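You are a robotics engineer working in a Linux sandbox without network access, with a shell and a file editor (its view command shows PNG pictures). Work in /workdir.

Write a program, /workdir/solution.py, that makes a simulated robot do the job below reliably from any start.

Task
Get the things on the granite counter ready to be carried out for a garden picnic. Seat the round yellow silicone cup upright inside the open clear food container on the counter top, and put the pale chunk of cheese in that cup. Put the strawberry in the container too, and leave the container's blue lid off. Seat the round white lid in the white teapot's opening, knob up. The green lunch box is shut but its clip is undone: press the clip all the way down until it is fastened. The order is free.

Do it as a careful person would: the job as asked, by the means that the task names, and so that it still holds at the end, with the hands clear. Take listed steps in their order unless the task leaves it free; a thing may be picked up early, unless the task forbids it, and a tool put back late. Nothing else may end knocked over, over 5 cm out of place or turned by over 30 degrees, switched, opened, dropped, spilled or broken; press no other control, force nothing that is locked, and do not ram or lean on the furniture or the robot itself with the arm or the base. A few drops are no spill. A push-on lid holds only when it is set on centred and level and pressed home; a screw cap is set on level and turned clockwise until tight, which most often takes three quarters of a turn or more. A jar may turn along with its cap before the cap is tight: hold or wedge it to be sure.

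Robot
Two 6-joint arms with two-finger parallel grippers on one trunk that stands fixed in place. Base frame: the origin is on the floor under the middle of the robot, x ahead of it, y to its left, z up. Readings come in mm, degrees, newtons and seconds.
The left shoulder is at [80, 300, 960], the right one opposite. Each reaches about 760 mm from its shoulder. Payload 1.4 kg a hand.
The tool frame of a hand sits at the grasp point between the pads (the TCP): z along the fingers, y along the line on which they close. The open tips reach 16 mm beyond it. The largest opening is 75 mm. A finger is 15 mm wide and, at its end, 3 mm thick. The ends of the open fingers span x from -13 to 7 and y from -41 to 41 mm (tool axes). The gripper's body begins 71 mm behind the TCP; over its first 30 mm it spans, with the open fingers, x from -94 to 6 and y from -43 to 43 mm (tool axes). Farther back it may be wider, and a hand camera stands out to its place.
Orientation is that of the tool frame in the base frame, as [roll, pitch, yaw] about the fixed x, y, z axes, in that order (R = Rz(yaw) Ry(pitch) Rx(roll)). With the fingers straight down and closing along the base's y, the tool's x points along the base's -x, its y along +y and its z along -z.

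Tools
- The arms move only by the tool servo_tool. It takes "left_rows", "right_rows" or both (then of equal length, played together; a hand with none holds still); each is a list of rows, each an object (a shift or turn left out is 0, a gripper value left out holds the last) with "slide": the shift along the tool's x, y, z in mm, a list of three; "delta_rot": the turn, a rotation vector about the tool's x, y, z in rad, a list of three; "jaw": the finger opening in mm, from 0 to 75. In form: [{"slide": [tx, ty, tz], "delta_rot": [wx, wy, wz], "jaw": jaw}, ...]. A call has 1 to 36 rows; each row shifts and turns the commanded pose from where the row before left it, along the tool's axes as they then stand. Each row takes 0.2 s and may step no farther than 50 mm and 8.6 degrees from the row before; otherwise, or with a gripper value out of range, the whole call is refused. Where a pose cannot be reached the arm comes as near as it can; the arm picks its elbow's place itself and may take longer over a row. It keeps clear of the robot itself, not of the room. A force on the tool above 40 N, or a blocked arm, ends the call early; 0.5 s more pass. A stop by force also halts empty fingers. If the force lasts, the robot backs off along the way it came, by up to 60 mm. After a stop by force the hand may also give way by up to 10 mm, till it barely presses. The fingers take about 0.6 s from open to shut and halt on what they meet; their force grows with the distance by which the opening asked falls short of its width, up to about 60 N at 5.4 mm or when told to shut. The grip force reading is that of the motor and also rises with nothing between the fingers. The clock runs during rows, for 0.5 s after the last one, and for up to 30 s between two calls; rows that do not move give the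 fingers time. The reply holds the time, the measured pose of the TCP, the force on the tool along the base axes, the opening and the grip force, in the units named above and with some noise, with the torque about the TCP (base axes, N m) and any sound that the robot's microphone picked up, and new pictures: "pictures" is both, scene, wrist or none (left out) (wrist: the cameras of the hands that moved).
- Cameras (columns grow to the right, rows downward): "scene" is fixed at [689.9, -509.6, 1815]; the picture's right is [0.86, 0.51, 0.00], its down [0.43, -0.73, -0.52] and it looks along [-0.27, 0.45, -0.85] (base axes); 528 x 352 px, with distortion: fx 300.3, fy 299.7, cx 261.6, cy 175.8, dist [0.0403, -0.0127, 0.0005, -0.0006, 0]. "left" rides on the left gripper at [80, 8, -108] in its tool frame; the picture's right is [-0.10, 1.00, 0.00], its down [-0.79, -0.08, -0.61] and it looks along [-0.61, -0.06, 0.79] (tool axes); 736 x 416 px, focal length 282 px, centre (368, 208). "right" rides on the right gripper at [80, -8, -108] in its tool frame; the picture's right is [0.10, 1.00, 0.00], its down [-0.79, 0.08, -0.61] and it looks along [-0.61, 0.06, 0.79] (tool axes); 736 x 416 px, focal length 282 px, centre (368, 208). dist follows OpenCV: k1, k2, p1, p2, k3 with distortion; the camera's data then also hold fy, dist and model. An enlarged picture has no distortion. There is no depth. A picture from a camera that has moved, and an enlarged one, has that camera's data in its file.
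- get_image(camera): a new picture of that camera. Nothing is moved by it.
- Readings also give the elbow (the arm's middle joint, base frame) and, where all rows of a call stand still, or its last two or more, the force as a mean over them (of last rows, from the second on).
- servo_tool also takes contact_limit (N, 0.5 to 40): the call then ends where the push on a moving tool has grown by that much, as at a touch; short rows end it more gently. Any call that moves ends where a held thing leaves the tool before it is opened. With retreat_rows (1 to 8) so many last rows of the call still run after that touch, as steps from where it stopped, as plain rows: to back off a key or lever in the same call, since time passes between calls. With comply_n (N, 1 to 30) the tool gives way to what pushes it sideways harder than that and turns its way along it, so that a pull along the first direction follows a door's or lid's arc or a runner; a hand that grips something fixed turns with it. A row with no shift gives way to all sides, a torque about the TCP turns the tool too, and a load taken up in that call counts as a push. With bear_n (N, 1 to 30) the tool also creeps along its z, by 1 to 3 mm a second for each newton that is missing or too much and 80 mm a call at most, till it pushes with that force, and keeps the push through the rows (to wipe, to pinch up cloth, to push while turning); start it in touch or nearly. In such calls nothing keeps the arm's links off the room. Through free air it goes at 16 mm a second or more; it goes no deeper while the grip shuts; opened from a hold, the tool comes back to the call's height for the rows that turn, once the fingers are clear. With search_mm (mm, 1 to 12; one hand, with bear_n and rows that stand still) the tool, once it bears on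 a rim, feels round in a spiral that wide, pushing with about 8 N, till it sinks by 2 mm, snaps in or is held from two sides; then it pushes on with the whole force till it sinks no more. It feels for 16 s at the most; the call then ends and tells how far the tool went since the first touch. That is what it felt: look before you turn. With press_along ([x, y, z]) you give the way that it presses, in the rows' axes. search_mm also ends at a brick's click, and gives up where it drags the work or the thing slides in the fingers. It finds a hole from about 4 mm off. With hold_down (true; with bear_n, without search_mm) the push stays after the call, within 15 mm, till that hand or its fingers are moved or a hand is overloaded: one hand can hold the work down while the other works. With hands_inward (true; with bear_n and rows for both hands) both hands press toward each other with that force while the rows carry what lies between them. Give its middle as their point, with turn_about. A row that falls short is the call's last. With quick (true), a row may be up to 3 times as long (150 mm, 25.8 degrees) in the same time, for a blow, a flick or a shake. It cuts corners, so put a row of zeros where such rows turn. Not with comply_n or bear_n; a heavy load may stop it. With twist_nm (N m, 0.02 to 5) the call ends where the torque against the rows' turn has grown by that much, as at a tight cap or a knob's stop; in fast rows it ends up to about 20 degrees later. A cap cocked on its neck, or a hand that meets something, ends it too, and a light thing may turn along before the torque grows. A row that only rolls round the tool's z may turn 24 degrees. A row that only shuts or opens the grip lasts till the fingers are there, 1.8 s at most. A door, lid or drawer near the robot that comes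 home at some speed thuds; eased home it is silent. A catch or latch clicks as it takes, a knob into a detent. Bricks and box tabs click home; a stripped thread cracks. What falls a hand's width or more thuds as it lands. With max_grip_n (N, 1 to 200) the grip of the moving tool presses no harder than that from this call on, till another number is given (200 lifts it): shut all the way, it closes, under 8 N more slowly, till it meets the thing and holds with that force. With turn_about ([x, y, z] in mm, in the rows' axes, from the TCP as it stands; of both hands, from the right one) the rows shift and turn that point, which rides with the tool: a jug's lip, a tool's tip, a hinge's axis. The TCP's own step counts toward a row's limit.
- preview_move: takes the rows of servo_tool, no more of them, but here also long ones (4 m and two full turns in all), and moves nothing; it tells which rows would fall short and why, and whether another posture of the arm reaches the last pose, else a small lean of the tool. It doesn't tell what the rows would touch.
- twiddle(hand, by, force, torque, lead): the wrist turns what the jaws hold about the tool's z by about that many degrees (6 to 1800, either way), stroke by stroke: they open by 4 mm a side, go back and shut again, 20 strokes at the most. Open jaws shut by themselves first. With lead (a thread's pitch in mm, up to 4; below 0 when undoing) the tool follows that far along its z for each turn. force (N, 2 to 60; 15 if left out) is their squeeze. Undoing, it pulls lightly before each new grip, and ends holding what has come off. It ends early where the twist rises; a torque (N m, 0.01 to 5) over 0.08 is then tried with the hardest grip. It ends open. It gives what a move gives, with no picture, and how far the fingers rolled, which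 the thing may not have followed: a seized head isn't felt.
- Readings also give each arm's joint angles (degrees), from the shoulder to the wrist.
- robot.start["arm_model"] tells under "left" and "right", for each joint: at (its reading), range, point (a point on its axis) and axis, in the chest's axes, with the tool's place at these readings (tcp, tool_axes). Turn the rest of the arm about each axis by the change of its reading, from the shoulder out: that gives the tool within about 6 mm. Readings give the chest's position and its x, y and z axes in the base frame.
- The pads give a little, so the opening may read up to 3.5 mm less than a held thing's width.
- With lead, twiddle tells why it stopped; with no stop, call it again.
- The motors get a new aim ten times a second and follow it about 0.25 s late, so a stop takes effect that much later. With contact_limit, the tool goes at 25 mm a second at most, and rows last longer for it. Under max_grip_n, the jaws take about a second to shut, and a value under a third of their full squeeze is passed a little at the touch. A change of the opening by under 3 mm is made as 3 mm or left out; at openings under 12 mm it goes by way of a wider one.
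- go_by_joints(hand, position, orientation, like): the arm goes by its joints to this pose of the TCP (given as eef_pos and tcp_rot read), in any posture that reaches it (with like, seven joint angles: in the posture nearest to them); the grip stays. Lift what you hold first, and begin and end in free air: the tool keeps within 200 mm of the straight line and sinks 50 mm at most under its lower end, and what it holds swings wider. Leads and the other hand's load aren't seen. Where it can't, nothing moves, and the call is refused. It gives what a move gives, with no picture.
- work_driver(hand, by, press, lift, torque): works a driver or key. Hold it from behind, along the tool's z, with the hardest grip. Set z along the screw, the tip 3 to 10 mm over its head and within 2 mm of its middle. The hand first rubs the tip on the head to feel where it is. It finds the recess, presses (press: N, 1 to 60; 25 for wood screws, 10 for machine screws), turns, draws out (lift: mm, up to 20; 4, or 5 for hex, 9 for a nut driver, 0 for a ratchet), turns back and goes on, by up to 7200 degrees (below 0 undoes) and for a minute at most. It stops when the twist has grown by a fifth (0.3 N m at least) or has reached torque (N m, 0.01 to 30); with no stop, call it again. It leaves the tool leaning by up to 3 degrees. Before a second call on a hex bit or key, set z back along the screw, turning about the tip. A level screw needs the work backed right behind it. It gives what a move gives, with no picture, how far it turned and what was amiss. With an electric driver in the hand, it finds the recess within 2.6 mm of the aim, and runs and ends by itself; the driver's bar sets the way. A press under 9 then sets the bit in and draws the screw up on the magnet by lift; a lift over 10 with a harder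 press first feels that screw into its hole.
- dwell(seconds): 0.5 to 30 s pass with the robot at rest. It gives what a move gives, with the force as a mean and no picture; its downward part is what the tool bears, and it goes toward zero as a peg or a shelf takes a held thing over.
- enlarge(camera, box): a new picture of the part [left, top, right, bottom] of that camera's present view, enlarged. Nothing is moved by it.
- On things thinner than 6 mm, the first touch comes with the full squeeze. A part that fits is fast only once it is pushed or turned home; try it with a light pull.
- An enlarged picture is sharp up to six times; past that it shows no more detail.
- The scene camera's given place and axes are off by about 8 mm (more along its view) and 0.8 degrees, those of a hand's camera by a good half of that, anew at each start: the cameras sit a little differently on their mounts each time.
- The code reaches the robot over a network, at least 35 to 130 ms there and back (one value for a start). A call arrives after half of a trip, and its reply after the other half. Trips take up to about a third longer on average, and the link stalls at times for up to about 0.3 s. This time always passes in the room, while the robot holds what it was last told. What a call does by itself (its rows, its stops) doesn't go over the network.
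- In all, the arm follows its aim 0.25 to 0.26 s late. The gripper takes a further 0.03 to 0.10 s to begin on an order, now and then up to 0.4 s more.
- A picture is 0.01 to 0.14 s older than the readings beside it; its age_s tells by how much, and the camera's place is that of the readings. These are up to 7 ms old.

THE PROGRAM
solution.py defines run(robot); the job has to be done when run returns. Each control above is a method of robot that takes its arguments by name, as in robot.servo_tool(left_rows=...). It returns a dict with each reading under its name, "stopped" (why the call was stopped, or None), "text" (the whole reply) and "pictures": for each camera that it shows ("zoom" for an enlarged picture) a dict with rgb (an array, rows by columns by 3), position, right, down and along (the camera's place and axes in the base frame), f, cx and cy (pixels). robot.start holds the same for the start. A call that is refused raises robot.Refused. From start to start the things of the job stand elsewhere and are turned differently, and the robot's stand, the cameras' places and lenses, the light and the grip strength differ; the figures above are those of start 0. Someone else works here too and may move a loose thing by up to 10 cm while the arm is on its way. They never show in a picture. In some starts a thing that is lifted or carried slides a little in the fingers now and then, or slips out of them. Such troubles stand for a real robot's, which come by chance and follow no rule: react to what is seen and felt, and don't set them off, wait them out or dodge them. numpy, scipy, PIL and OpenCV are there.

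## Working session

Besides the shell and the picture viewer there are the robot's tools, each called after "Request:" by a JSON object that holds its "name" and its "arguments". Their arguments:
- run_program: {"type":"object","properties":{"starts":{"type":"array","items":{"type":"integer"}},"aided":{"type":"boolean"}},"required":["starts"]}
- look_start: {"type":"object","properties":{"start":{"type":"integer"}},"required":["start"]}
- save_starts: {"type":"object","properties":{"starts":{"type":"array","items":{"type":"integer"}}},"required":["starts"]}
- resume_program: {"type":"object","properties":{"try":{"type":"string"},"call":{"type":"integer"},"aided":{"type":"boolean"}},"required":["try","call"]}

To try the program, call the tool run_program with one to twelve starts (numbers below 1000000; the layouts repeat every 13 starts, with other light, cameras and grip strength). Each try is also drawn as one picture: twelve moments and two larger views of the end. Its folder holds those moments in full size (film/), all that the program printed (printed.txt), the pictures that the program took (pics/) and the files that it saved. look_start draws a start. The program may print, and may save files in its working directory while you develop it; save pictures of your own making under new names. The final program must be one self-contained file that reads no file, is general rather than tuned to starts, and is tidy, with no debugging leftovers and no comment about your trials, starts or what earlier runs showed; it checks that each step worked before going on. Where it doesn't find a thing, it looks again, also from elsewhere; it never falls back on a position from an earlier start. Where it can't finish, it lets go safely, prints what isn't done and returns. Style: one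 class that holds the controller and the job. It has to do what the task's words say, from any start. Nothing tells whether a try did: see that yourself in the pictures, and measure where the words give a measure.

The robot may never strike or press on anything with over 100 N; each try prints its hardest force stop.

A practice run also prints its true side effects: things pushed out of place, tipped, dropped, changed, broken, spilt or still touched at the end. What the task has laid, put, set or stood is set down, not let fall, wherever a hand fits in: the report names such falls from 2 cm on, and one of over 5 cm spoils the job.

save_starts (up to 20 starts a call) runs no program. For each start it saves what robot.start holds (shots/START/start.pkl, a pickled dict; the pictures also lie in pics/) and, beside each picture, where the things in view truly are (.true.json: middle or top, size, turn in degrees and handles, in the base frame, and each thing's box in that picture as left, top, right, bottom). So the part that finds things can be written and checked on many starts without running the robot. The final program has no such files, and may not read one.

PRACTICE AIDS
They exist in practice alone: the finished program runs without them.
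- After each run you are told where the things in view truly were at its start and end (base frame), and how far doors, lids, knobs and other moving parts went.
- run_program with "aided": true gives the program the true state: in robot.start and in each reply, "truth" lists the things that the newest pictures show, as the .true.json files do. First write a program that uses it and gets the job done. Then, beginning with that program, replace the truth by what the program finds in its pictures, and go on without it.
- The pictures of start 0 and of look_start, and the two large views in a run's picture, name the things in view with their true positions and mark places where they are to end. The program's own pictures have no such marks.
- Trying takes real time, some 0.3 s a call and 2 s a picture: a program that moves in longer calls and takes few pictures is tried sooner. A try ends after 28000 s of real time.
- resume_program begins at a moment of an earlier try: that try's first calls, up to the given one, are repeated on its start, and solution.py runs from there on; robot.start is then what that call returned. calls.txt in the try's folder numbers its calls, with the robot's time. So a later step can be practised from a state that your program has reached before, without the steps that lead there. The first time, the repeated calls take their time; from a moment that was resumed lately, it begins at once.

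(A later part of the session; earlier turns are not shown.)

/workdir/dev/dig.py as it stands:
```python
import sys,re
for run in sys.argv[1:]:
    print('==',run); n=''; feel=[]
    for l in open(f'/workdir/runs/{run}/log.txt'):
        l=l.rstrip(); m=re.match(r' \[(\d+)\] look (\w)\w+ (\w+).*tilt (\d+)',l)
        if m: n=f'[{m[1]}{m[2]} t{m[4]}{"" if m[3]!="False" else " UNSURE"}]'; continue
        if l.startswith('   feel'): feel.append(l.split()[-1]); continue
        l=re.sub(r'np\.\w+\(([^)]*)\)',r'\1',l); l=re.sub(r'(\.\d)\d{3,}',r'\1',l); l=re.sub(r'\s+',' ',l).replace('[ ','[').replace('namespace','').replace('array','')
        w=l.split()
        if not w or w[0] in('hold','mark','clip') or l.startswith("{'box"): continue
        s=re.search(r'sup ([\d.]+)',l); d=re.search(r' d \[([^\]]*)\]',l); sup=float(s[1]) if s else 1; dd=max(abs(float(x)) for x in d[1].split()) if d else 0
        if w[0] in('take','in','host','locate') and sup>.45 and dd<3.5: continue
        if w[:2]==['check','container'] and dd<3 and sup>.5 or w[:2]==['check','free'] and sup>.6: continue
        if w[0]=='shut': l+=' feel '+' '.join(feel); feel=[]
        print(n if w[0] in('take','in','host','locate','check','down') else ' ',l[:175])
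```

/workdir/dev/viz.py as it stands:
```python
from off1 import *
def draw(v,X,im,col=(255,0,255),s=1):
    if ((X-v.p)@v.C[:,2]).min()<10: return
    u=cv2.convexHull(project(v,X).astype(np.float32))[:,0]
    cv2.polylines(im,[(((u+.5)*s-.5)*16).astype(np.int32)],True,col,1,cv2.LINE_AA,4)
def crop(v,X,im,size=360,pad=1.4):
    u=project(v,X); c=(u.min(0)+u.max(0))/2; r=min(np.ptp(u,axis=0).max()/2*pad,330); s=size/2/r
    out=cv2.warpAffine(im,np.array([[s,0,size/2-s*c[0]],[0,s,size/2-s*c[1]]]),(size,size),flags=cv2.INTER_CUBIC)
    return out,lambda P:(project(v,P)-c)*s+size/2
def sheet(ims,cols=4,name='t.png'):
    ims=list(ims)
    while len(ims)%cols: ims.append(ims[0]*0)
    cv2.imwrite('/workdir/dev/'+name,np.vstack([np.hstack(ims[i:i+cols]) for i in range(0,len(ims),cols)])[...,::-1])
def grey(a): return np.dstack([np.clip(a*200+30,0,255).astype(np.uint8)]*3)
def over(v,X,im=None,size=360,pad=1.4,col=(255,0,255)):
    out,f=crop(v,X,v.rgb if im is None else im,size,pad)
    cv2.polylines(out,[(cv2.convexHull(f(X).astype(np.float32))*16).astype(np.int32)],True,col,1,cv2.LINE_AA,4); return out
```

```bash
cd /workdir; sed -n 1200,1630p dev/core.py
```

```text
            return seen
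        hidden = self.hidden(view, name, placed(THINGS[name].rough, at)).mean() > .4
        if support > .5 and view.sure or not hidden and self.filled(view, name, at) < .3:
            raise Trouble(f'the {name} is not where it was')
        return at

    def grip(self, name, plan):
        """Go for a thing, watching it all the way, and shut the fingers on it."""
        how, hand, k = HANDLING[name], plan.hand, plan.pinch
        at = np.r_[self.at[name][:5], plan.yaw]
        width = how.pinch.width[k]

        def grasp():
            return placed(how.pinch.p[k], at)[0], axes_of(at) @ how.pinch.R[k]

        self.go(hand, *self.hover(hand, *grasp(), 70), width + how.wide)
        for trust in (12, 6):
            if self.sighted(hand):
                at = self.confirm(hand, name, at, trust)
            self.reach(hand, *self.nodded(hand, *grasp(), 28), 2.5)
        if self.mend(hand, grasp()[0], 1.5, 5) > 10:
            raise Trouble(f'something is in the way of the {name}')
        if self.sighted(hand):
            at = self.confirm(hand, name, at, 6)
            self.mend(hand, grasp()[0], 2.5, 5)
        p, R = self.pose(hand)
        self.shut(hand, how.squeeze, width)
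        place = (at[:3] - p) @ R
        place[1] = -how.pinch.p[k] @ how.pinch.R[k][:, 1]
        self.held = SimpleNamespace(name=name, hand=hand, place=place, axes=R.T @ axes_of(at), width=width, support=0,
                                    out=how.pinch.out[k] @ how.pinch.R[k], down=-UP @ R * [1, 0, 1])
        self.debug('shut', name)
        if not self.feels_held():
            self.held = None
            self.jaws(hand, width + how.wide)
            raise Trouble(f'the fingers missed the {name}')

    def shut(self, hand, squeeze, width):
        """Close the fingers with a force; on what bears none, a millimetre more each time, till they feel it.

        Their least move of 3 mm then takes them past the opening asked, so they have no cause to squeeze.
        """
        if squeeze:
            self.jaws(hand, 0, max_grip_n=squeeze)
            return
        for start in np.arange(width + 6, width - 3, -1):
            self.jaws(hand, start + 5, max_grip_n=200)
            self.jaws(hand, start)
            self.jaws(hand, self.gap(hand) - 2.15)
            if self.reply[hand + '_gripper_force'] > .35 and self.grip_force(hand) > .8:
                return

    def grip_force(self, hand):
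        return np.mean([self.robot.servo_tool(**{hand + '_rows': [{}]})[hand + '_gripper_force'] for _ in range(3)])

    def feels_held(self):
        held = self.held
        if not HANDLING[held.name].squeeze:
            return self.reply[held.hand + '_gripper_force'] > .45 or self.grip_force(held.hand) > .22
        return max(held.width - 10, .6) < self.gap(held.hand) < min(held.width + 10, 2.4 * held.width)

    def held_at(self):
        p, R = self.pose(self.held.hand)
        return pose_of(p + R @ self.held.place, R @ self.held.axes)

    def take(self, name, plan):
        """Grip a thing and lift it."""
        self.grip(name, plan)
        hand, at = plan.hand, self.at.pop(name)
        self.lift(hand, (66 if at[2] - TOP > 1 else 36) * UP)
        if not self.sighted(hand):
            self.line(hand, *self.hover(hand, *self.pose(hand), 35))
        self.check_hold(self.look(hand))

    def check_hold(self, view):
        """Make sure that the thing is still in the fingers, and see whether it has slid or turned in them."""
        held, thing = self.held, THINGS[self.held.name]
        if not self.feels_held():
            raise Trouble(f'the {held.name} slipped out of the fingers')
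        if view is None:
            return
        p, R = self.pose(held.hand)
        across = np.array([.83, 0, .56])
        slip = held.down / norm(held.down) if held.down @ across > .6 else across
        ways = np.array([[*3 * slip, 0, 0, 0, 0], [0, 0, 0, 0, 4, 0, 0], [0, 0, 0, 0, 0, 0, .1], [*2 * turn(1, 90) @ slip, 0, 0, 0, 0],
                         [0, 1, 0, 0, 0, 0, 0], [0, 0, 0, 2, 0, 0, 0], [0, 0, 0, 0, 0, 2, 0]])
        ways = ways[{'berry': [0], 'cheese': [0, 1], 'cup': [0, 1, 2], 'lid': [0, 1, 3, 4, 5, 6]}[held.name]]

        def hold(change):
            S, pads = spin(change[3:6]), np.array([0, 0, 8])
            return pads + S @ (held.place - pads) + change[:3], S @ held.axes

        def hull(change):
            place, axes = hold(change)
            return (thing.hull @ axes.T + place) * [1, 1 - change[6], 1] @ R.T + p

        fits = []
        for slid in (0, 3, 6):
            x, support, shown = self.fit([view], held.name, lambda x: hull(x @ ways + slid * ways[0]), len(ways), (8, 4))
            fits.append((support * (shown > .45) - .02 * slid, x @ ways + slid * ways[0]))
        support, change = max(fits, key=lambda fit: fit[0])
        was = self.held_at(); print('   hold', np.round(change, 2))  #dev
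        unmoved = self.fit([view], held.name, lambda x: hull(0 * change), 1, ())[1]
        if support > max(.4, min(held.support - .05, unmoved + .15)):
            held.place, held.axes = hold(change)
            held.support = support
        self.debug('in hand', held.name, self.held_at(), support, was, view)

    def put(self, goals, cost, host=None, checked=False):
        """Set the held thing down at the best of these goals; tells False if their host has to be found anew first."""
        held, hand, how = self.held, self.held.hand, HANDLING[self.held.name]
        pinch = SimpleNamespace(p=-(held.place @ held.axes)[None], R=held.axes.T[None], out=(held.out @ held.axes)[None],
                                width=np.array([self.gap(hand)]))
        risk = self.stances(hand, held.name, pinch, goals, how.narrow).risk[:, 0] + cost
        if risk.min() > 25:
            raise Trouble(f'there is no room to set the {held.name} down')
        goal = goals[risk.argmin()].copy()
        anchor = host and self.outermost(host)
        base = self.at.get(anchor)
        over = self.at[host][2] + how.over - goal[2] if host else 30
        easing = host == 'teapot'
        print('   put risk', risk.min(), host and (goal[:3] - base[:3]) @ axes_of(base))  #dev

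        def stance(height):
            R = axes_of(goal) @ held.axes.T
            return self.nodded(hand, goal[:3] - R @ held.place, R, height)

        def back_off():
            self.lift(hand, (stance(over + 5)[0] - self.pose(hand)[0]) * UP)
            return False

        self.go(hand, *self.hover(hand, *stance(over), 15))
        for first, height in ((True, over), (False, over), (False, .45 * over)):
            if not first:
                self.reach(hand, *stance(height), 2.5)
            view = self.look(hand) if self.sighted(hand) else None
            self.check_hold(view)
            seen, support = self.find([self.beside(view, held.name, self.held_at())], anchor, base) if view and host else (base, 0)
            self.debug('host', anchor or held.name, seen, support, base, view)
            shift = norm(seen[:2] - base[:2]) + abs(seen[5] - base[5]) if support > .4 else np.inf
            if shift < (12 if first or view and view.sure else 6):
                if shift > 4 or not view.sure:
                    goal[:3], base = seen[:3] + turn(2, seen[5] - base[5]) @ (goal[:3] - base[:3]), seen
            elif host and first and not checked or support > .5 and view.sure:
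                return back_off()
        self.reach(hand, *stance(height), 2)
        if self.mend(hand, stance(10 * easing)[0], 1.2, 5) > 12 and host or easing and not self.ease_in(hand, goal[2]):
            return back_off()
        self.debug('down', held.name, self.held_at(), 0, goal)
        self.release(self.at[host][2] + how.rest - TOP if host else 0)
        return True

    def ease_in(self, hand, level):
        """Circle the lid under the soft arm's light push till its plug drops in; tells False if nothing bears it."""
        angle = np.arange(0, 961, 20)
        size = np.interp(angle, (0, 240, 780, 960), (0, 1, 1, 0))
        for along, across, down in ((4.5, 8.5, 30), (7.5, 12, 3)):
            p, R = self.reading(hand)
            circling = np.c_[along * size * np.cos(np.radians(angle)), across * size * np.sin(np.radians(angle)), 0 * size - down]
            way = np.vstack([np.linspace([0, 0, 0], circling[0], 9), circling])
            self.follow(hand, p + way @ turn(2, self.posture(hand)[0]).T, [R] * len(way))
            sunk = level - self.held_at()[2]
            print('   sunk', sunk)  #dev
            if sunk > -1.5:
                break
        return sunk < 12

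    def release(self, height):
        """Open the fingers, wide enough for a pinched wall to spring back, and draw them off; the thing rests at this height."""
        held, hand, at = self.held, self.held.hand, self.held_at()
        R = self.pose(hand)[1]
        self.held = None
        self.note(held.name, standing(*at[[0, 1, 5]], height))
        self.jaws(hand, np.clip(self.gap(hand) + HANDLING[held.name].narrow, 23, 75))
        self.lift(hand, 22 * R @ held.out)
        self.lift(hand, 40 * UP)

    def slide_container(self, goals, cost):
        """Pinch the container's wall and lead it, barely off the counter, to the best of these goals."""
        plan = self.plan('container', goals, cost, sliding=True)
        print('slide', plan)  #dev
        if plan.risk > 25:
            raise Trouble('there is no room to move the container')
        self.grip('container', plan)
        R = axes_of(plan.goal) @ self.held.axes.T
        self.line(plan.hand, plan.goal[:3] - R @ self.held.place, R, 7)
        self.mend(plan.hand, plan.goal[:3] - R @ self.held.place, 4, 5)
        self.release(0)
        self.locate('container')

    def recover(self):
        """After trouble: set down what is still in the fingers, and get the hands up."""
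        for _ in range(2):
            try:
                if self.held and self.held.name == 'container':
                    self.release(0)
                elif self.held and self.feels_held():
                    spots = self.free_spots(self.held.name, count=6000)
                    self.put(spots, norm(spots[:, :2] - self.held_at()[:2]) / 100)
                elif self.held:
                    self.at[self.held.name], self.held = standing(*self.held_at()[[0, 1, 5]]), None
                for hand in SIDE:
                    self.lift(hand, (TOP + 90 - self.pose(hand)[0][2]) * UP)
                return
            except (Trouble, self.robot.Refused):
                pass
        if self.held:
            self.release(0)

    # ------------------------------------------------------------ the loose things

    def arrived(self, name):
        """Look whether a thing is as the job wants it."""
        how = HANDLING[name]
        if name == 'lid':
            return self.lid_seated()
        for views in self.views_of(self.at[how.host][:3] + 25 * UP, 190, 62):
            at, support = self.find(views, 'container', self.at['container'])
            self.debug('check', 'container', at, support)
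            if support > .5:
                self.note('container', at)
            else:
                self.doubted.add('container')
            if name == 'cheese':
                at = np.r_[self.at['cup'][:3] + how.rest * UP, 0, 0, self.at[name][5]]
                self.debug('check', name, at, 0, None, views[-1])
                if self.filled(views[-1], name, at) > .45:
                    self.note(name, at)
                    return True
                continue
            at, support = self.find(views, name, standing(*self.at[name][[0, 1, 5]], how.rest))
            self.debug('check', name, at, support, None, views[-1])
            if name == 'cup' and at is not None and support < .85:
                free, better = self.leaning_cup(views, at)
                self.debug('check free', name, free, better)
                if norm(free[3:5]) > 10 and better > support + .15:
                    at, support = free, better
            if support > .65 - .05 * len(views) or name == 'berry' and support > .3 and self.filled(views[-1], name, at) > .5:
                self.note(name, at)
                if not self.within(name, 'container'):
                    at[2] = TOP
                    return False
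                return not at[3:5].any() and (name != 'berry' or self.crowding(at[None]) < 20)
        return False

    def lid_seated(self):
        """Look from two or three sides whether the lid lies level and deep in the teapot's opening."""
        pot = self.at['teapot']
        seat = np.r_[pot[:3] + HANDLING['lid'].rest * UP, 0, 0, 0]
        for views in self.views_of(seat[:3] + 10 * UP, 200, 20):
            seen, support = self.refine(views[-1:], 'teapot', pot, rise=5)
            self.debug('check', 'teapot', seen, support)
            if support > .35:
                views[-1].p = views[-1].p + pot[:3] - seen[:3]
            if len(views) > 1:
                at, support = self.refine(views, 'lid', seat, (6, 4), rise=3, tilt=5)
                self.debug('check', 'lid', at, support, seat, views[-1])
                if support > .4 and abs(at[2] - seat[2]) < 3.5 and norm(at[3:5]) < len(views):
                    self.note('lid', seat)
                    return True
        if support > .4 and at[2] > seat[2] - 4:
            self.note('lid', at)
        return False

    def draw_container_near(self):
        """Where the container stands too far off to reach into, slide it nearer."""
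        at = self.at['container'].copy()

        def span(poses):
            return np.min([norm(poses[..., :2] - shoulder[:2]) for shoulder in SHOULDER.values()], 0)

        if span(at) > 640:
            spots = self.free_spots('container', (at[5] - 25, at[5] + 25), 600)
            self.home = at if self.home is None else self.home
            self.slide_container(spots, ((span(spots) - 500).clip(0) / 40) ** 2 + norm(spots[:, :2] - at[:2]) / 60)

    def return_container(self):
        """Slide the container back, if it was drawn near."""
        if self.home is None:
            return
        self.make_sure('container')

        def astray():
            off = (self.at['container'] - self.home)[[0, 1, 5]]
            return norm(off[:2]) > 35 or abs((off[2] + 90) % 180 - 90) > 20

        if astray():
            u = self.chance.uniform(-1, 1, (100, 6)) * [15, 15, 0, 0, 0, 10]
            self.home[5] += 180 * round((self.at['container'][5] - self.home[5]) / 180)
            self.slide_container(self.home + u + [0, 0, 2, 0, 0, 0], norm(u) / 20)
        if astray():
            raise Trouble('the container did not follow')

    def bring(self, name):
        """One go at getting a thing to where the job wants it."""
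        host = HANDLING[name].host
        self.make_sure('container' if name in CONTENTS else host, host)
        if name in self.doubted and name in self.at and norm(self.at[name][:2] - self.at[host][:2]) < 110 and self.arrived(name):
            return
        self.make_sure(name)
        if self.outermost(host) == 'container':
            self.draw_container_near()
            self.make_sure(host)
        goals = self.goals(name, 2500 if name == 'cup' else 1000)
        plan = self.plan(name, *goals)
        print(name, plan)  #dev
        if plan.risk > 5:
            risk, spot = self.relay(name, *goals)
            print('relay', risk, spot)  #dev
            if risk + 2 < plan.risk:
                self.take(name, self.plan(name, self.turnings(name, spot), 0))
                self.put(self.turnings(name, spot), 0)
                plan = self.plan(name, *goals)
                print(name, plan)  #dev
        if plan.risk > 30:
            raise Trouble(f'the {name} cannot be reached')
        self.take(name, plan)
        for checked in (False, True, True):
            if self.put(*self.goals(name, 6000), host, checked):
                break
            self.locate(self.outermost(host))
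            self.make_sure(host)
        else:
            raise Trouble(f'the {host} keeps moving')
        if not self.arrived(name):
            raise Trouble(f'the {name} did not stay where it was put')

    # ---------------------------------------------------------------- the clip

    def clip_way(self, R):
        """The tool's places that lead the lower finger from over the open clip into the corner of its thumb tab."""
        x, y, _, _, _, yaw = self.at['box']
        angles, lifts = np.array([[0, 0, 0, 12, 24, 36, 48, 60, 72, 80, 83], [62, 30, 14, 14, 14, 14, 15, 15, 15, 13, 11]])
        tips = np.einsum('nij,nj->ni', turn(1, -angles), np.c_[np.full(11, -22.5), np.zeros(11), lifts]) + [-71.6, 0, 54]
        finger = np.array([3, -np.sign(R[2, 1]) * 37.7, 15.5])
        return tips @ turn(2, yaw % 180 - 90).T + [x, y, TOP] - R @ finger, finger

    def clip_stance(self):
        """The hand and its axes for the clip: one finger presses the tab, the other keeps the box from tipping."""
        choices = []
        for hand in SIDE:
            for side in (1, -1):
                R = aimed(self.at['box'][5] % 180 - 90, 38, 90 * side) @ turn(1, -14.5)
                way = self.clip_way(R)[0]
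                axes = np.tile(R, (len(way), 1, 1))
                room = np.minimum(*self.clearance(hand, way, axes, 73, ('box',))).min()
                q, slack = self.slack(hand, way, axes)
                choices.append((min(slack.min(), 20) + min(room, 20) - abs(q[0, 5] - self.posture(hand)[5]) / 50, hand, R))
        return max(choices, key=lambda choice: choice[0])[1:]

    def fasten_clip(self):
        """One go at the clip: lead its tab down, then press, harder each time, and listen for the click."""
        if self.clicks:
            return
        self.make_sure('box')
        hand, R = self.clip_stance()
        self.jaws(hand, 73, max_grip_n=200)
        self.go(hand, *self.raised(hand, self.clip_way(R)[0][1], R, 25, 10))
        at, support = self.find([self.look(hand)], 'box', self.at['box'])
        self.debug('clip', 'box', at, support)
        if support < .4 or norm(at[:2] - self.at['box'][:2]) > 15:
            raise Trouble('the box is not where it was')
        self.note('box', at)
        way, finger = self.clip_way(R)
        self.line(hand, way[1], R)
        self.follow(hand, *self.order_for(hand, way[2:-2], np.tile(R, (len(way) - 4, 1, 1))))
        for p in way[-2:]:
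            self.line(hand, p, R)
        for _ in range(2):
            if not self.clicks and norm(self.pose(hand)[0] - way[-1]) < 14:
                self.press(hand, finger, turn(2, at[5] % 180 - 90) @ [.26 + 2.2 / self.firmness, 0, -1], self.firmness)
                print('   press', self.firmness, self.pose(hand)[0] - way[-1], self.clicks)  #dev
                self.firmness = min(self.firmness + 12, 63)
        self.line(hand, self.pose(hand)[0] + [-12, 0, 45], R)
        self.play(hand, [{}] * 2)
        if not self.clicks:
            raise Trouble('it did not click')

    def press(self, hand, point, direction, force):
        """Push with a force at a point of the tool for a moment, by asking the soft joints to go beyond it and back."""
        q = self.posture(hand)
        p, R = links(hand, q + np.vstack([np.zeros(6), np.eye(6) * .1]))[4:]
        spots = p + R @ point
        strain = np.degrees((spots[1:] - spots[0]) @ direction / np.radians(100) / STIFFNESS)
        rise = np.r_[np.linspace(0, 23, 7), 23, 12 + force / 1.8, force]
        forces = np.r_[rise, rise[::-1]]
        with suppress(Trouble):
            self.play(hand, self.rows(*links(hand, q + np.outer(forces, strain))[4:]), quick=True)

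    # ----------------------------------------------------------------- the job

    def insist(self, things, step, goes):
        """Try a step till it works; gives what was wrong the last time if it never does."""
        for _ in range(goes):
            try:
                return step()
            except Exception as trouble:
                reason = str(trouble)
                import traceback; isinstance(trouble, Trouble) or traceback.print_exc(file=__import__('sys').stdout)  #dev
            print('TROUBLE', reason)  #dev
            self.recover()
            self.doubted.update(things)
        return reason

    def do_job(self):
        try:
            self.survey()
        except (Trouble, self.robot.Refused) as trouble:
            print(f'Nothing is done: {trouble}.')
            return
        self.mark('surveyed'); print({k: a[[0, 1, 5]] for k, a in self.at.items()})
        undone = {}
        for name in ('lid', *CONTENTS):
            host = HANDLING[name].host
            undone[f'the {name} is not in the {host}'] = self.insist((name, host), lambda: self.bring(name), 6)
            self.mark(name)
        undone['the container is not back in its place'] = self.insist(('container',), self.return_container, 3)
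        self.clicks = 0
        undone['the clip is not fastened'] = self.insist(('box',), self.fasten_clip, 4)
        for hand in SIDE:
            undone[f'the {hand} hand is not clear'] = self.insist((), lambda: self.park(hand), 2)
        for what, why in undone.items():
            if why:
                print(f'Not done: {what} ({why}).')


def run(robot):
    Picnic(robot).do_job()
```

```bash
cd /workdir; cat dev/tr.py; python3 dev/tr.py 072_start70 140 162 cup container berry; python3 dev/dig.py 072_start70 | head -80
```

```text
from lab import *
import sys
V,L=pickle.load(open(f'/workdir/runs/{sys.argv[1]}/log.pkl','rb')); a,b=int(sys.argv[2]),int(sys.argv[3]); names=[NAME[n] for n in sys.argv[4:]]
for n,name,kw,r in L:
    if a<=n<=b and r.get('truth'): print(n,name,[(t['name'][:6],t['centre'],t.get('yaw'),t.get('tilt')) for t in r['truth'] if t['name'] in names])
140 servo_tool [('muffin', [599.0, 35.0, 1008.0], 22.0, 5), ('food c', [616.0, 47.0, 943.0], -161.0, 0), ('strawb', [647.0, 39.0, 932.0], -100.0, 23)]
141 get_image [('muffin', [599.0, 35.0, 1008.0], 22.0, 5), ('food c', [616.0, 47.0, 943.0], -161.0, 0), ('strawb', [647.0, 39.0, 932.0], -100.0, 23)]
142 servo_tool [('muffin', [600.0, 33.0, 970.0], 21.0, 3), ('food c', [616.0, 47.0, 943.0], -161.0, 0), ('strawb', [647.0, 39.0, 932.0], -100.0, 23)]
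143 get_image [('muffin', [600.0, 33.0, 970.0], 21.0, 3), ('food c', [616.0, 47.0, 943.0], -161.0, 0), ('strawb', [647.0, 39.0, 932.0], -100.0, 23)]
144 servo_tool [('muffin', [599.0, 33.0, 970.0], 21.0, 3), ('food c', [616.0, 47.0, 943.0], -161.0, 0), ('strawb', [647.0, 39.0, 932.0], -100.0, 23)]
145 servo_tool [('muffin', [598.0, 34.0, 969.0], 21.0, 3), ('food c', [616.0, 47.0, 943.0], -161.0, 0), ('strawb', [647.0, 39.0, 932.0], -100.0, 23)]
146 servo_tool [('muffin', [598.0, 34.0, 969.0], 21.0, 3), ('food c', [616.0, 47.0, 943.0], -161.0, 0), ('strawb', [647.0, 39.0, 932.0], -100.0, 23)]
147 servo_tool [('muffin', [598.0, 34.0, 963.0], 21.0, 3), ('food c', [616.0, 47.0, 943.0], -161.0, 0), ('strawb', [647.0, 39.0, 932.0], -100.0, 23)]
148 servo_tool [('muffin', [599.0, 34.0, 942.0], 21.0, 5), ('food c', [616.0, 47.0, 943.0], -161.0, 0), ('strawb', [647.0, 39.0, 932.0], -100.0, 23)]
149 servo_tool [('muffin', [599.0, 34.0, 940.0], 21.0, 5), ('food c', [616.0, 47.0, 943.0], -161.0, 0), ('strawb', [647.0, 39.0, 932.0], -100.0, 23)]
150 servo_tool [('muffin', [599.0, 34.0, 940.0], 21.0, 5), ('food c', [616.0, 47.0, 943.0], -161.0, 0), ('strawb', [647.0, 39.0, 932.0], -100.0, 23)]
151 servo_tool [('muffin', [599.0, 34.0, 941.0], 21.0, 5), ('food c', [616.0, 47.0, 943.0], -161.0, 0), ('strawb', [647.0, 39.0, 932.0], -100.0, 23)]
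152 servo_tool [('muffin', [598.0, 34.0, 941.0], 21.0, 5), ('food c', [616.0, 47.0, 943.0], -161.0, 0), ('strawb', [647.0, 39.0, 932.0], -100.0, 23)]
153 servo_tool [('muffin', [599.0, 34.0, 944.0], 21.0, 4), ('food c', [616.0, 47.0, 943.0], -161.0, 0), ('strawb', [647.0, 39.0, 932.0], -100.0, 23)]
154 get_image [('muffin', [599.0, 34.0, 944.0], 21.0, 4), ('food c', [616.0, 47.0, 943.0], -161.0, 0), ('strawb', [647.0, 39.0, 932.0], -100.0, 23)]
155 servo_tool [('muffin', [602.0, 26.0, 942.0], 11.0, 27), ('food c', [613.0, 48.0, 943.0], -164.0, 0), ('strawb', [644.0, 39.0, 932.0], -101.0, 22)]
156 servo_tool [('muffin', [602.0, 26.0, 942.0], 11.0, 27), ('food c', [613.0, 48.0, 943.0], -164.0, 0), ('strawb', [644.0, 39.0, 932.0], -101.0, 22)]
157 servo_tool [('muffin', [602.0, 26.0, 942.0], 11.0, 27), ('food c', [613.0, 48.0, 943.0], -164.0, 0), ('strawb', [644.0, 39.0, 932.0], -101.0, 22)]
158 servo_tool [('muffin', [602.0, 26.0, 942.0], 11.0, 27), ('food c', [613.0, 48.0, 943.0], -164.0, 0), ('strawb', [644.0, 39.0, 932.0], -101.0, 22)]
159 get_image [('muffin', [602.0, 26.0, 942.0], 11.0, 27), ('food c', [613.0, 48.0, 943.0], -164.0, 0), ('strawb', [644.0, 39.0, 932.0], -101.0, 22)]
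160 servo_tool [('muffin', [602.0, 26.0, 942.0], 11.0, 27), ('food c', [613.0, 48.0, 943.0], -164.0, 0), ('strawb', [644.0, 39.0, 932.0], -101.0, 22)]
161 get_image [('muffin', [602.0, 26.0, 942.0], 11.0, 27), ('food c', [613.0, 48.0, 943.0], -164.0, 0), ('strawb', [644.0, 39.0, 932.0], -101.0, 22)]
162 servo_tool [('muffin', [602.0, 26.0, 942.0], 11.0, 27), ('food c', [613.0, 48.0, 943.0], -164.0, 0), ('strawb', [644.0, 39.0, 932.0], -101.0, 22)]
== 072_start70
  lid (risk=0.5, hand='right', pinch=23, yaw=200.0, goal=([648.7, -172.4, 1024.5, 0. , -0. , -168.3]))
   shut lid gap 18.9 28.4 TRUE [507. -125. 934.] -154.0 0 feel 
   put risk 0.2 [0. 0. 110.5]
[48r t57]  host teapot [732.4 -53. 972.9] [0. 0. 273.] d [83.7 119.4 0. ] sup 0.02 fill 0.51 gap 18.9 28.4 TRUE [650. -166. 973.] -90.0 0
[51r t57]  host teapot [650.6 -172.3 972.9] [0. 0. 273.] d [1.9 0.1 0. ] sup 0.00 fill 0.89 gap 18.9 27.5 TRUE [650. -166. 973.] -90.0 0
   sunk 3.1
[51r t57]  down lid [654. -171.7 1041.3] [0.7 -3.9 -168.7] d [6.7 0.9 -3.2] sup 0.00 gap 18.9 28.0 TRUE [652. -169. 1043.] -162.0 2
[62r t54]  check teapot [649.3 -172.1 972.3] [0. 0. 273.] d [0.6 0.3 -0.6] sup 0.67 TRUE [650. -166. 973.] -91.0 0
[65l t66]  check teapot [648.9 -172.2 973. ] [0. 0. 273.] d [0.2 0.2 0.1] sup 0.67 TRUE [650. -166. 973.] -91.0 0
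[65l t66]  check lid [650.1 -172.2 1043. ] [1. -1.3 0. ] d [1.9 0.6 -0. ] sup 0.76 fill 0.77 TRUE [653. -168. 1043.] -162.0 0
  berry (risk=5.6, hand='left', pinch=18, yaw=350.0, goal=([606.2, 15. , 932.2, -9.8, 6.5, -21.1]))
  relay 5.6 [445.7 233.2 916. 0. 0. 112.6]
   shut berry gap 26.5 1.5 TRUE [453. 234. 928.] -63.0 23 feel 
[101l t50]  in hand berry [452.8 231. 964.7] [-1.2 -5.7 -10.1] d [0. 0. 0.] sup 0.00 fill 0.86 gap 26.5 1.8 TRUE [454. 233. 967.] -65.0 28
   put risk 6.8 [27.7 -16.7 11.5]
[103l t46]  in hand berry [604.1 70.2 1029. ] [8.1 -8.6 -47.4] d [0. 0. 0.] sup 0.00 fill 0.85 gap 26.5 2.2 TRUE [605. 72. 1031.] -103.0 20
[108l t55]  in hand berry [644.1 34.9 998.4] [1.7 -15.3 -48. ] d [0. 0. 0.] sup 0.00 fill 0.85 gap 26.5 1.8 TRUE [645. 37. 1000.] -106.0 29
[108l t55]  host container [687. 59.5 942.8] [0. 0. 7.9] d [72.1 14.8 0. ] sup 0.26 fill 0.28 gap 26.5 1.8 TRUE [616. 47. 943.] -161.0 0
[111l t52]  in hand berry [643.5 36. 967.1] [2.9 -12.4 -47.8] d [0. 0. 0.] sup 0.00 fill 0.85 gap 26.5 1.7 TRUE [644. 38. 969.] -105.0 26
[111l t52]  down berry [644.6 37.6 936.2] [4.3 -9.8 -47.6] d [0.1 0.6 -0.7] sup 0.00 gap 26.5 1.7 TRUE [645. 39. 938.] -104.0 24
[121l t37]  check berry [647. 36.4 929.6] [0. 0. -48.] d [1.4 -2.8 0. ] sup 0.90 fill 0.38 TRUE [647. 39. 932.] -100.0 23
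  cup (risk=6.9, hand='left', pinch=14, yaw=140.0, goal=([600.6, 33.5, 931.9, 1.6, 4.8, 106.9]))
  relay 7.0 [569.9 164.7 916. 0. 0. -152.5]
   shut cup gap 4.9 8.0 TRUE [649. 194. 932.] 46.0 2 feel 
[135l t43]  in hand cup [644.2 190.7 971.5] [-2.1 -2.2 139.4] d [-2.4 0.3 4.4] sup 0.89 fill 0.67 gap 5.0 8.1 TRUE [647. 195. 972.] 46.0 5
   put risk 8.6 [-21.3 -7.9 17.6]
[143l t42]  down cup [595.7 29.9 946.1] [4.1 2.6 114.5] d [-1.3 -0.2 -0.7] sup 0.00 gap 4.9 8.1 TRUE [599. 34. 944.] 21.0 4
[159l t33]  check container [610.9 46. 942.8] [0. 0. 16.4] d [-3.2 0.4 0. ] sup 0.92 TRUE [613. 48. 943.] -164.0 0
[159l t33]  check cup [597.7 32.1 933.2] [0. 0. 112.4] d [6.4 -0.1 0. ] sup 0.26 fill 0.83 TRUE [602. 26. 942.] 11.0 27
  TROUBLE the cup did not stay where it was put
[163l t32]  check cup [608.6 19.8 933.2] [0. 0. 112.] d [6.9 3. -7.2] sup 0.40 fill 0.83 TRUE [602. 26. 942.] 11.0 27
  cup (risk=13.6, hand='right', pinch=23, yaw=290.0, goal=([594.4, 48.5, 929.4, -4.4, -2.2, -83.4]))
  relay 9.3 [495.6 13. 916. 0. 0. 83.7]
[169r t54]  take cup [612. 28.2 938.9] [-26.4 -1.1 290. ] d [9.6 3.4 0. ] sup 0.00 fill 0.01 TRUE [602. 26. 942.] 11.0 27
[173r t53]  take cup [602.4 24.8 938.9] [-26.4 -1.1 290. ] d [0. 0. 0.] sup 0.00 fill 0.00 TRUE [602. 26. 942.] 11.0 27
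   shut cup gap 3.1 8.8 TRUE [604. 41. 939.] 5.0 6 feel 
[177r t58]  in hand cup [598.7 23.4 1009.5] [-23.4 -5.9 -70.9] d [0. 0. 0.] sup 0.00 fill 0.00 gap 2.9 8.1 TRUE [598. 34. 999.] 5.0 9
   put risk 0.4 None
[179r t43]  in hand cup [445.7 -16.9 983.5] [-10.9 16.4 -70. ] d [0. 0. 0.] sup 0.00 fill 0.00 gap 2.9 7.9 TRUE [442. -5. 976.] 3.0 16
[179r t43]  down cup [497.5 14.4 946.4] [3.4 -2.6 -70.1] d [2.6 2.3 15.2] sup 0.00 gap 2.9 7.8 TRUE [492. 26. 943.] 7.0 20
  cup (risk=5.2, hand='left', pinch=14, yaw=80.0, goal=([593.2, 36.5, 930.3, 4.9, 3.3, 119.9]))
[198l t41]  take cup [491.6 4. 929.2] [0. 0. 80.] d [-6.6 -11.3 0. ] sup 0.61 fill 0.80 TRUE [490. 10. 934.] 13.0 0
  TROUBLE the cup is not where it was
[200l t39]  locate container [493.8 25. 942.8] [0. 0. 28.2] d [-117.1 -20.8 0. ] sup 0.88 TRUE [495. 27. 943.] -152.0 0
[202l t23]  check cup [488.3 7.6 933.2] [0. 0. -69.1] d [-9.4 -7.9 4. ] sup 0.87 fill 0.94 TRUE [490. 10. 934.] 13.0 0
  cheese (risk=0.5, hand='left', pinch=12, yaw=3.8, goal=([487.4, 6.7, 937.6, -0.9, 1.2, -36.3]))
   shut cheese gap 31.7 6.8 TRUE [454. 131. 927.] -178.0 0 feel 
[213l t34]  in hand cheese [451.8 128.7 962.8] [-2.1 -1.8 2.8] d [-0.9 0.1 3.9] sup 0.88 fill 0.82 gap 31.7 7.2 TRUE [454. 131. 962.] -177.0 5
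   put risk 0.5 [-11.8 -14.7 25. ]
[221l t33]  down cheese [490.5 5.4 951.8] [1.6 0.8 -43.5] d [0.2 -0.7 -0.2] sup 0.00 gap 31.7 6.8 TRUE [492. 7. 950.] 136.0 1
[231l t30]  check cheese [489.8 5.7 949. ] [0. 0. -43.7] d [-2. 1.8 0. ] sup 0.00 fill 0.96 TRUE [492. 7. 951.] 136.0 1
   [239] !! None ['heard: click'] [-8.3 -0.3 -2.3]
   press 27 [1.4 1.5 -0. ] 1
  END calls 242 cpu 85
```

```bash
cd /workdir; cat dev/showlog.py; cat dev/full_wrapper.py; cat dev/lab.py; cat dev/make.py; cat dev/rel2.py
```

```text
import pickle,sys,numpy as np
sys.path.insert(0,'/workdir/dev')
np.set_printoptions(suppress=True,precision=1,linewidth=220)
V,L=pickle.load(open(f'/workdir/runs/{sys.argv[1]}/log.pkl','rb')); a,b=int(sys.argv[2]),int(sys.argv[3])
for n,name,kw,r in L:
    if not a<=n<=b: continue
    ex=[l[:110] for l in r['text'].split('\n') if not any(l.startswith(w) for w in ('t:','left','right','chest','stops so','taken'))]
    h='left' if 'left_rows' in kw else 'right' if 'right_rows' in kw else None
    if h: print(n,h[0],len(kw[h+'_rows']),np.array(r[h+'_eef_pos']),np.delete(r[h+'_joint angles'],2),'F',np.array(r[h+'_force']),r[h+'_finger_gap'],r[h+'_gripper_force'],*ex)
    else: print(n,name,kw.get('camera',''),*ex)
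import sys
sys.path.insert(0,'/workdir/dev')
from lab import *
def run(robot):
    out=sys.stdout; sys.stdout=open('log.txt','w',buffering=1)
    c=Lab(robot); t=time.process_time()
    try: c.do_job()
    except BaseException:
        import traceback; traceback.print_exc(file=sys.stdout); raise
    finally:
        c.done(); print('END calls',c.robot.n,'cpu',int(time.process_time()-t)); sys.stdout.close(); sys.stdout=out
        print(''.join(l for l in open('log.txt') if l.startswith(('TROUBLE','Not','END')))[:600])
import pickle,time
from core import *
np.set_printoptions(suppress=True,precision=1,linewidth=190)
class Rec:
    def __init__(s,robot): s.robot=robot; s.start=robot.start; s.Refused=robot.Refused; s.n=0; s.log=[]
    def __getattr__(s,name):
        def f(**kw):
            s.n+=1; r=getattr(s.robot,name)(**kw); s.log.append((s.n,name,kw,{k:v for k,v in r.items() if k!='pictures'})); return r
        return f
class Lab(Picnic):
    def __init__(s,robot,state=None):
        super().__init__(Rec(robot)); s.views=[]
        if state:
            d=pickle.load(open(state,"rb")); s.robot.n=d.pop('n'); s.__dict__.update(d)
            s.at={k:(standing(*a) if len(a)==3 else a) for k,a in s.at.items()}; s.__dict__.pop('load',0); s.__dict__.pop('base',0)
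    def mark(s,name):
        d={k:v for k,v in s.__dict__.items() if k not in('robot','views','reply')}; d['n']=s.robot.n
        pickle.dump(d,open(name+'.pkl','wb')); print('mark',name,'call',s.robot.n)
    def look(s,hand):
        p0,R0=s.pose(hand); v=super().look(hand); p,R=s.pose(hand); s.keepview(v)
        print(f' [{s.robot.n}] look',hand,v.sure and len(v.granite),'moved',p-p0,'at',p,'tilt',int(np.degrees(np.arccos(-R[2,2]))))
        return v
    def keepview(s,v):
        d=dict(v.__dict__); [d.pop(k,None) for k in('cues','shows','grey','clear')]
        d.update(n=s.robot.n,poses={h:s.pose(h) for h in SIDE},gaps={h:s.gap(h) for h in SIDE},at={k:a.copy() for k,a in s.at.items()},white=s.white.get(v.hand),held=s.held and dict(s.held.__dict__))
        s.views.append(d)
    def zoom(s,v,X,rad):
        u=project(v,np.array(X,float)); H,W=v.rgb.shape[:2]; r=v.K[0,0]*rad/((X-v.p)@v.C[:,2])
        box=[int(max(0,u[0]-r*W/H)),int(max(0,u[1]-r)),int(min(W,u[0]+r*W/H)),int(min(H,u[1]+r))]
        try: P=s.robot.enlarge(camera=v.hand,box=box)['pictures']['zoom']
        except Exception as e: print('zoom',box,e); return
        pr,Rr=s.reading(v.hand); pt,Rt=s.pose(v.hand)
        z=SimpleNamespace(hand=v.hand,rgb=P['rgb'],p=v.p,C=v.C,K=np.array([[P['f'],0,P['cx']-.5],[0,P['f'],P['cy']-.5],[0,0,1]]),zoom=True,raw={k:P[k] for k in P if k!='rgb'})
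        s.keepview(z); return z
    def tell(s,hand,tag='',want=None):
        r=s.reply; p,R=s.pose(hand)
        print(f' [{s.robot.n}] {tag} p',p,'' if want is None else f'err {p-want[0]} {unspin(R@want[1].T)}','F',np.array(r[hand+'_force']),'gap',r[hand+'_finger_gap'],r[hand+'_gripper_force'],r['stopped'] or '',[l for l in r['text'].split('\n') if any(w in l for w in('ound','click','thud','reach'))] or '')
    def truth(s,*names):
        for a in s.robot.log[-1][3].get('truth',[]):
            if a['name'] in names: print('   truth',a['name'],a['centre'],a.get('yaw',''),a.get('tilt',''),a.get('now',''))
    def say(s,hand,tag,start):
        r=s.robot.get_image(camera=hand) if 'truth' in s.robot.start else {}
        print('  ',tag,s.pose(hand)[0]-start,np.array(s.reply[hand+'_force']),s.gap(hand),s.reply[hand+'_gripper_force'],s.clicks,[(a['now'] if 'now' in a else (a['centre'][0],a['tilt'])) for a in r.get('truth',[]) if a['name'] in('lunch box clip','lunch box')])
    def debug(s,tag,name,at=None,support=None,was=None,view=None):
        if was is None: was=s.at.get(name)
        if tag=='down' and 'truth' in s.robot.start: s.keepview(s.view_of(s.held.hand,s.snap(s.held.hand)))
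        T=[a for a in s.robot.log[-1][3].get('truth',[]) if a['name']==NAME[name]]
        r=s.reply; mid=None if at is None else placed(np.array([0,0,THINGS[name].hull[:,2].max()/2 if name!='lid' else 20]),at)[0]
        print(f'   {tag} {name}',*(() if at is None else (mid,at[3:],'d',(at-was)[:3] if was is not None else '',f'sup {support or 0:.2f}')),*(() if view is None or at is None else (f'fill {s.filled(view,name,at):.2f}',)),*(('gap',s.gap(s.held.hand),r[s.held.hand+'_gripper_force']) if s.held else ()),*(('TRUE',np.array(T[0]['centre']),T[0]['yaw'],T[0]['tilt']) if T else ()))
    def play(s,hand,rows,**kw):
        try: ok=super().play(hand,rows,**kw)
        except Trouble: print(f' [{s.robot.n}] !!',s.reply['stopped'],np.array(s.reply[hand+'_force'])); raise
        ex=[l[:140] for l in s.reply['text'].split('\n') if not any(l.startswith(w) for w in ('t:','left','right','chest','stops so','taken'))]
        if ex or not ok: print(f' [{s.robot.n}] !!',s.reply['stopped'],ex,np.array(s.reply[hand+'_force']))
        return ok
    def survey(s):
        if not s.at: super().survey()
    def done(s): pickle.dump((s.views,s.robot.log),open('log.pkl','wb'))
def gaze(cam,target,roll=0,hand='left'):
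    d=np.array(target,float)-cam; az=np.degrees(np.arctan2(d[1],d[0])); t=np.degrees(np.arctan2(norm(d[:2]),-d[2]))
    R=aimed(az,t)@turn(2,roll)@turn(1,38-12); return np.array(cam)-R@[80,8*SIDE[hand],-108],R
NAME={'box':'lunch box','cup':'muffin cup','berry':'strawberry','cheese':'parmesan chunk','teapot':'teapot','lid':'teapot lid','container':'food container'}
"""core.py -> solution.py without the development lines"""
L=[l for l in open('/workdir/dev/core.py') if not (l.rstrip().endswith('#dev') or l.lstrip().startswith(('self.debug(','self.mark(')))]
s=''.join(L); compile(s,'s','exec'); assert 'debug' not in s and '#dev' not in s
open('/workdir/solution.py','w').write(s); print(len(L),'lines; longest',max(map(len,L)))
from lab import *
import sys,glob
name='cup'
for f in sorted(sum([glob.glob(f'/workdir/runs/{r}/log.pkl') for r in sys.argv[1:]],[])):
    V,L=pickle.load(open(f,'rb'))
    for a,b in zip(V,V[1:]):
        if a['held'] and a['held']['name']==name and not b['held']:
            n=a['n']; h=a['hand']; T={}
            for m,nm,kw,r in L[:n]: T.update({t['name']:t for t in r.get('truth',[])})
            c=T['muffin cup']; k=T['food container']; be=T['strawberry']
            loc=(np.array(c['centre'])-k['centre'])@turn(2,k['yaw'])
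            if norm(loc[:2])>50: continue
            t=[t for t in L[n][3].get('truth',[]) if t['name']=='muffin cup']
            p,R=a['poses'][h]; y=R[:,1]*np.sign(a['held']['place'][1])
            d=(np.array(t[0]['centre'])-c['centre']) if t else np.zeros(3)
            pre=[L[i][3] for i in range(n-1,n-4,-1) if h+'_force' in L[i][3]][0]
            print(f.split('/')[3][:3]+f.split('/')[3][9:],n,h[0],'z',c['centre'][2],'t',c['tilt'],'loc',loc[:2].astype(int),'berry',int(norm(np.array(be['centre'])[:2]-c['centre'][:2])),'y',(y@turn(2,k['yaw'])),'g',pre[h+'_finger_gap'],pre[h+'_gripper_force'],'dt %.1f'%(L[n][3]['t']-pre['t']),'->',(d@turn(2,k['yaw'])).astype(int),t and t[0]['tilt'])
```

```bash
cd /workdir; python3 dev/rel2.py '072_*'; python3 dev/showlog.py 072_start70 140 182; cat dev/v4.py; python3 dev/v4.py 072_start70:143,154,159,163,169,173,177
```

```text
07266 127 l z 945.0 t 6 loc [-24   7] berry 42 y [-0.8 -0.4  0.3] g 4.5 6.7 dt 1.6 -> [  0   2 -11] 0
07267 146 r z 941.0 t 2 loc [-1  8] berry 38 y [0.3 0.9 0.3] g 5.1 7.7 dt 1.7 -> [-2 -2 -7] 0
07268 168 l z 946.0 t 3 loc [ 9 -2] berry 40 y [ 0.6 -0.7  0.3] g 3.6 11.3 dt 1.7 -> [  6   0 -12] 0
07269 141 r z 946.0 t 7 loc [-14   1] berry 47 y [-0.9 -0.2  0.3] g 2.3 7.3 dt 1.6 -> [ -8   0 -12] 0
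07270 154 l z 944.0 t 4 loc [20  6] berry 48 y [-0.1  0.9  0.3] g 4.9 8.1 dt 1.6 -> [ 0  8 -2] 27
07270 191 r z 943.0 t 20 loc [11  9] berry 49 y [ 0.  -0.9  0.4] g 2.9 7.8 dt 1.6 -> [ 0 -1 -3] 13
07271 134 l z 941.0 t 4 loc [23 -8] berry 42 y [ 0.4 -0.9  0.3] g 2.3 5.4 dt 1.7 -> [ 0  0 -7] 0
07272 140 l z 944.0 t 4 loc [21 -8] berry 47 y [0.9 0.  0.4] g 2.0 7.6 dt 1.7 -> [  0  -1 -10] 0
07273 162 r z 938.0 t 2 loc [21  6] berry 53 y [ 0.8 -0.5  0.3] g 4.7 5.9 dt 1.7 -> [-1  0 -4] 0
07274 144 l z 937.0 t 3 loc [-17  16] berry 47 y [-0.9  0.   0.4] g 2.3 7.4 dt 2.5 -> [ 2 -3 -3] 0
07275 139 l z 938.0 t 4 loc [19  5] berry 45 y [ 0.9 -0.1  0.4] g 3.8 10.3 dt 1.6 -> [ 0  0 -4] 0
07276 130 l z 947.0 t 2 loc [ 0 -3] berry 44 y [1.  0.1 0.3] g 3.4 8.3 dt 1.7 -> [  0   0 -13] 0
07278 130 l z 941.0 t 3 loc [-18 -11] berry 42 y [-0.9  0.2  0.4] g 2.1 8.5 dt 1.7 -> [ 0  0 -7] 0
140 l 1 [ 579.3   55.5 1029.9] [ 29.1  37.1  55.1  43.9 115.1  51.9] F [-1.9  1.3  0.2] 5.0 7.9
141 get_image left
142 l 2 [581.8  53.3 994.4] [ 29.   41.3  53.7  45.2 114.3  51.6] F [-3.3  0.9 -1.2] 5.0 7.1
143 get_image left
144 l 1 [581.3  53.3 994.4] [ 29.   41.3  53.8  45.3 114.1  51.7] F [ 7.8 -4.8  2.6] 5.0 7.9
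145 l 1 [579.8  54.2 993.1] [ 29.   41.3  53.7  45.9 114.1  51.6] F [-3.7  3.2 -4.1] 5.0 8.1
146 l 1 [580.3  53.9 994. ] [ 28.9  41.3  53.7  45.7 114.2  51.6] F [ 0.1  0.2 -2.2] 5.0 8.1
147 l 5 [580.5  53.6 987.2] [ 28.9  41.4  54.8  44.7 113.9  51.6] F [-1.5  0.9  0. ] 5.0 7.8
148 l 4 [581.6  53.1 966.8] [ 28.9  43.8  54.3  45.  113.9  51.6] F [-4.4  2.1 -0.9] 5.0 8.1
149 l 1 [582.   52.6 965.8] [ 28.9  43.8  54.6  44.5 113.9  51.6] F [ 2.3 -0.7  0.9] 5.0 7.9
150 l 1 [581.8  52.6 966.1] [ 28.9  43.8  54.6  44.6 113.9  51.6] F [-1.3  0.5 -2.2] 4.9 7.7
151 l 1 [581.8  52.5 967.5] [ 29.   43.7  54.6  44.6 113.9  51.6] F [ 6.6 -4.3 -0.7] 5.0 7.7
152 l 1 [581.5  53.6 966.7] [ 28.9  43.7  54.5  44.9 113.9  51.6] F [-5.5  2.8 -4.6] 4.9 7.8
153 l 1 [580.6  52.1 970.1] [ 29.   43.4  54.5  44.9 114.   51.6] F [-3.3  2.2 -2.7] 4.9 8.1
154 get_image left
155 l 4 [581.5  52.7 972.6] [ 29.   43.1  54.7  44.6 114.   51.6] F [ 3.4 -2.4  0.8] 23.0 0.1
156 l 2 [580.2  55.1 992.1] [ 28.8  41.   54.7  45.  114.   51.7] F [-1.6  0.3 -2.9] 23.0 0.0
157 l 5 [ 578.4   58.1 1033.8] [ 28.6  36.7  54.6  44.7 114.   51.6] F [ 4.7 -2.9  1.7] 23.0 0.0
158 l 9 [ 587.8   58.6 1025.6] [21.9 42.1 45.7 56.8 95.6 88.5] F [-2.1  1.  -1. ] 23.0 0.0
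159 get_image left
160 l 2 [ 553.    70.8 1055.7] [18.6 33.9 53.2 58.7 84.5 88.6] F [ 8.4 -2.8  4.3] 23.0 0.1
161 get_image left
162 l 2 [ 581.8   62.9 1018.3] [21.4 41.4 47.8 57.3 94.6 88.7] F [-11.3   4.8  -4.1] 23.0 0.1
163 get_image left
164 l 19 [ 348.6  401.9 1100.2] [-19.3   5.6  70.1  85.   90.5   0.9] F [3.7 0.7 2.4] 23.0 0.0
165 r 22 [ 559.8    0.8 1059.7] [ 33.3  43.1  37.9  50.5 100.2   8.2] F [-5.6 -4.1 -3.8] 25.4 0.1
166 get_image right
167 r 6 [610.3   9.2 999.4] [ 32.1  44.2  55.7  23.3 102.    5.3] F [6.7 5.5 2.3] 25.4 0.2
168 r 1 [ 610.     9.4 1012.4] [ 32.1  42.6  56.8  22.  102.    5.1] F [4.8 4.2 0.8] 25.4 0.0
169 get_image right
170 r 6 [609.7   6.6 999.5] [ 31.9  42.7  59.   20.4 101.9   4.8] F [-3.2 -2.2  0.2] 25.4 0.0
171 r 4 [610.    8.4 984.2] [ 32.1  44.1  59.1  20.3 101.9   4.7] F [-7.6 -4.9 -1.4] 25.4 0.0
172 r 1 [611.4  10.1 985.2] [ 32.2  44.5  58.3  20.4 101.9   4.8] F [-6.3 -3.8 -1.1] 25.4 0.1
173 get_image right
174 r 4 [614.2  14.9 994.8] [ 32.2  44.4  57.7  19.4 101.4   5.4] F [-3.  -2.6  0.2] 3.1 8.8
175 r 8 [ 608.2   10.3 1030.4] [ 32.3  41.3  56.   22.6 101.8   4.7] F [-1.6 -0.7 -3.1] 2.9 7.8
176 r 4 [ 603.7    8.2 1058.4] [ 32.4  38.3  56.6  22.2 101.9   4.5] F [ 4.9  1.7 -0.1] 2.9 8.1
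177 get_image right
178 r 13 [ 461.3  -36.9 1017.2] [30.8 12.2 93.9 25.8 88.8 23. ] F [2.  1.5 1.6] 2.9 7.9
179 get_image right
180 r 8 [499.5 -13.4 997.3] [ 30.8  13.3 114.9 -19.4  88.8  23.6] F [-1.1 -0.5  1.9] 2.9 8.2
181 r 1 [500.9 -11.4 985.1] [ 30.6  14.9 115.  -20.3  88.   23.8] F [-5.7 -2.9  1.2] 2.9 8.3
182 r 1 [502.  -12.1 984.5] [ 30.4  15.1 115.1 -20.6  87.7  24.1] F [-3.8 -2.1  1.9] 2.9 8.2
from viz import *
# whole views with the believed things drawn in: RUN:n ...
ims=[]; C={}
for a in sys.argv[1:]:
    run,ns=a.split(':')
    if run not in C: C[run]=pickle.load(open(f'/workdir/runs/{run}/log.pkl','rb'))[0]
    for n in ns.split(','):
        v=SimpleNamespace(**min(C[run],key=lambda d:abs(d['n']-int(n)))); n=str(v.n); im=v.rgb.copy()
        for k,at in v.at.items():
            draw(v,placed(THINGS[k].hull,at),im)
            if k=='teapot':
                X=placed(THINGS[k].extras[:,:3],at)
                for u,d in zip(project(v,X),(X-v.p)@v.C[:,2]):
                    if d>10: cv2.circle(im,tuple(u.astype(int).tolist()),3,(0,255,0),-1)
        cv2.putText(im,run[:3]+run[9:]+':'+n,(4,22),0,.7,(255,0,0),2); ims.append(cv2.resize(im,None,fx=.7,fy=.7,interpolation=cv2.INTER_AREA))
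sheet(ims,3)
```

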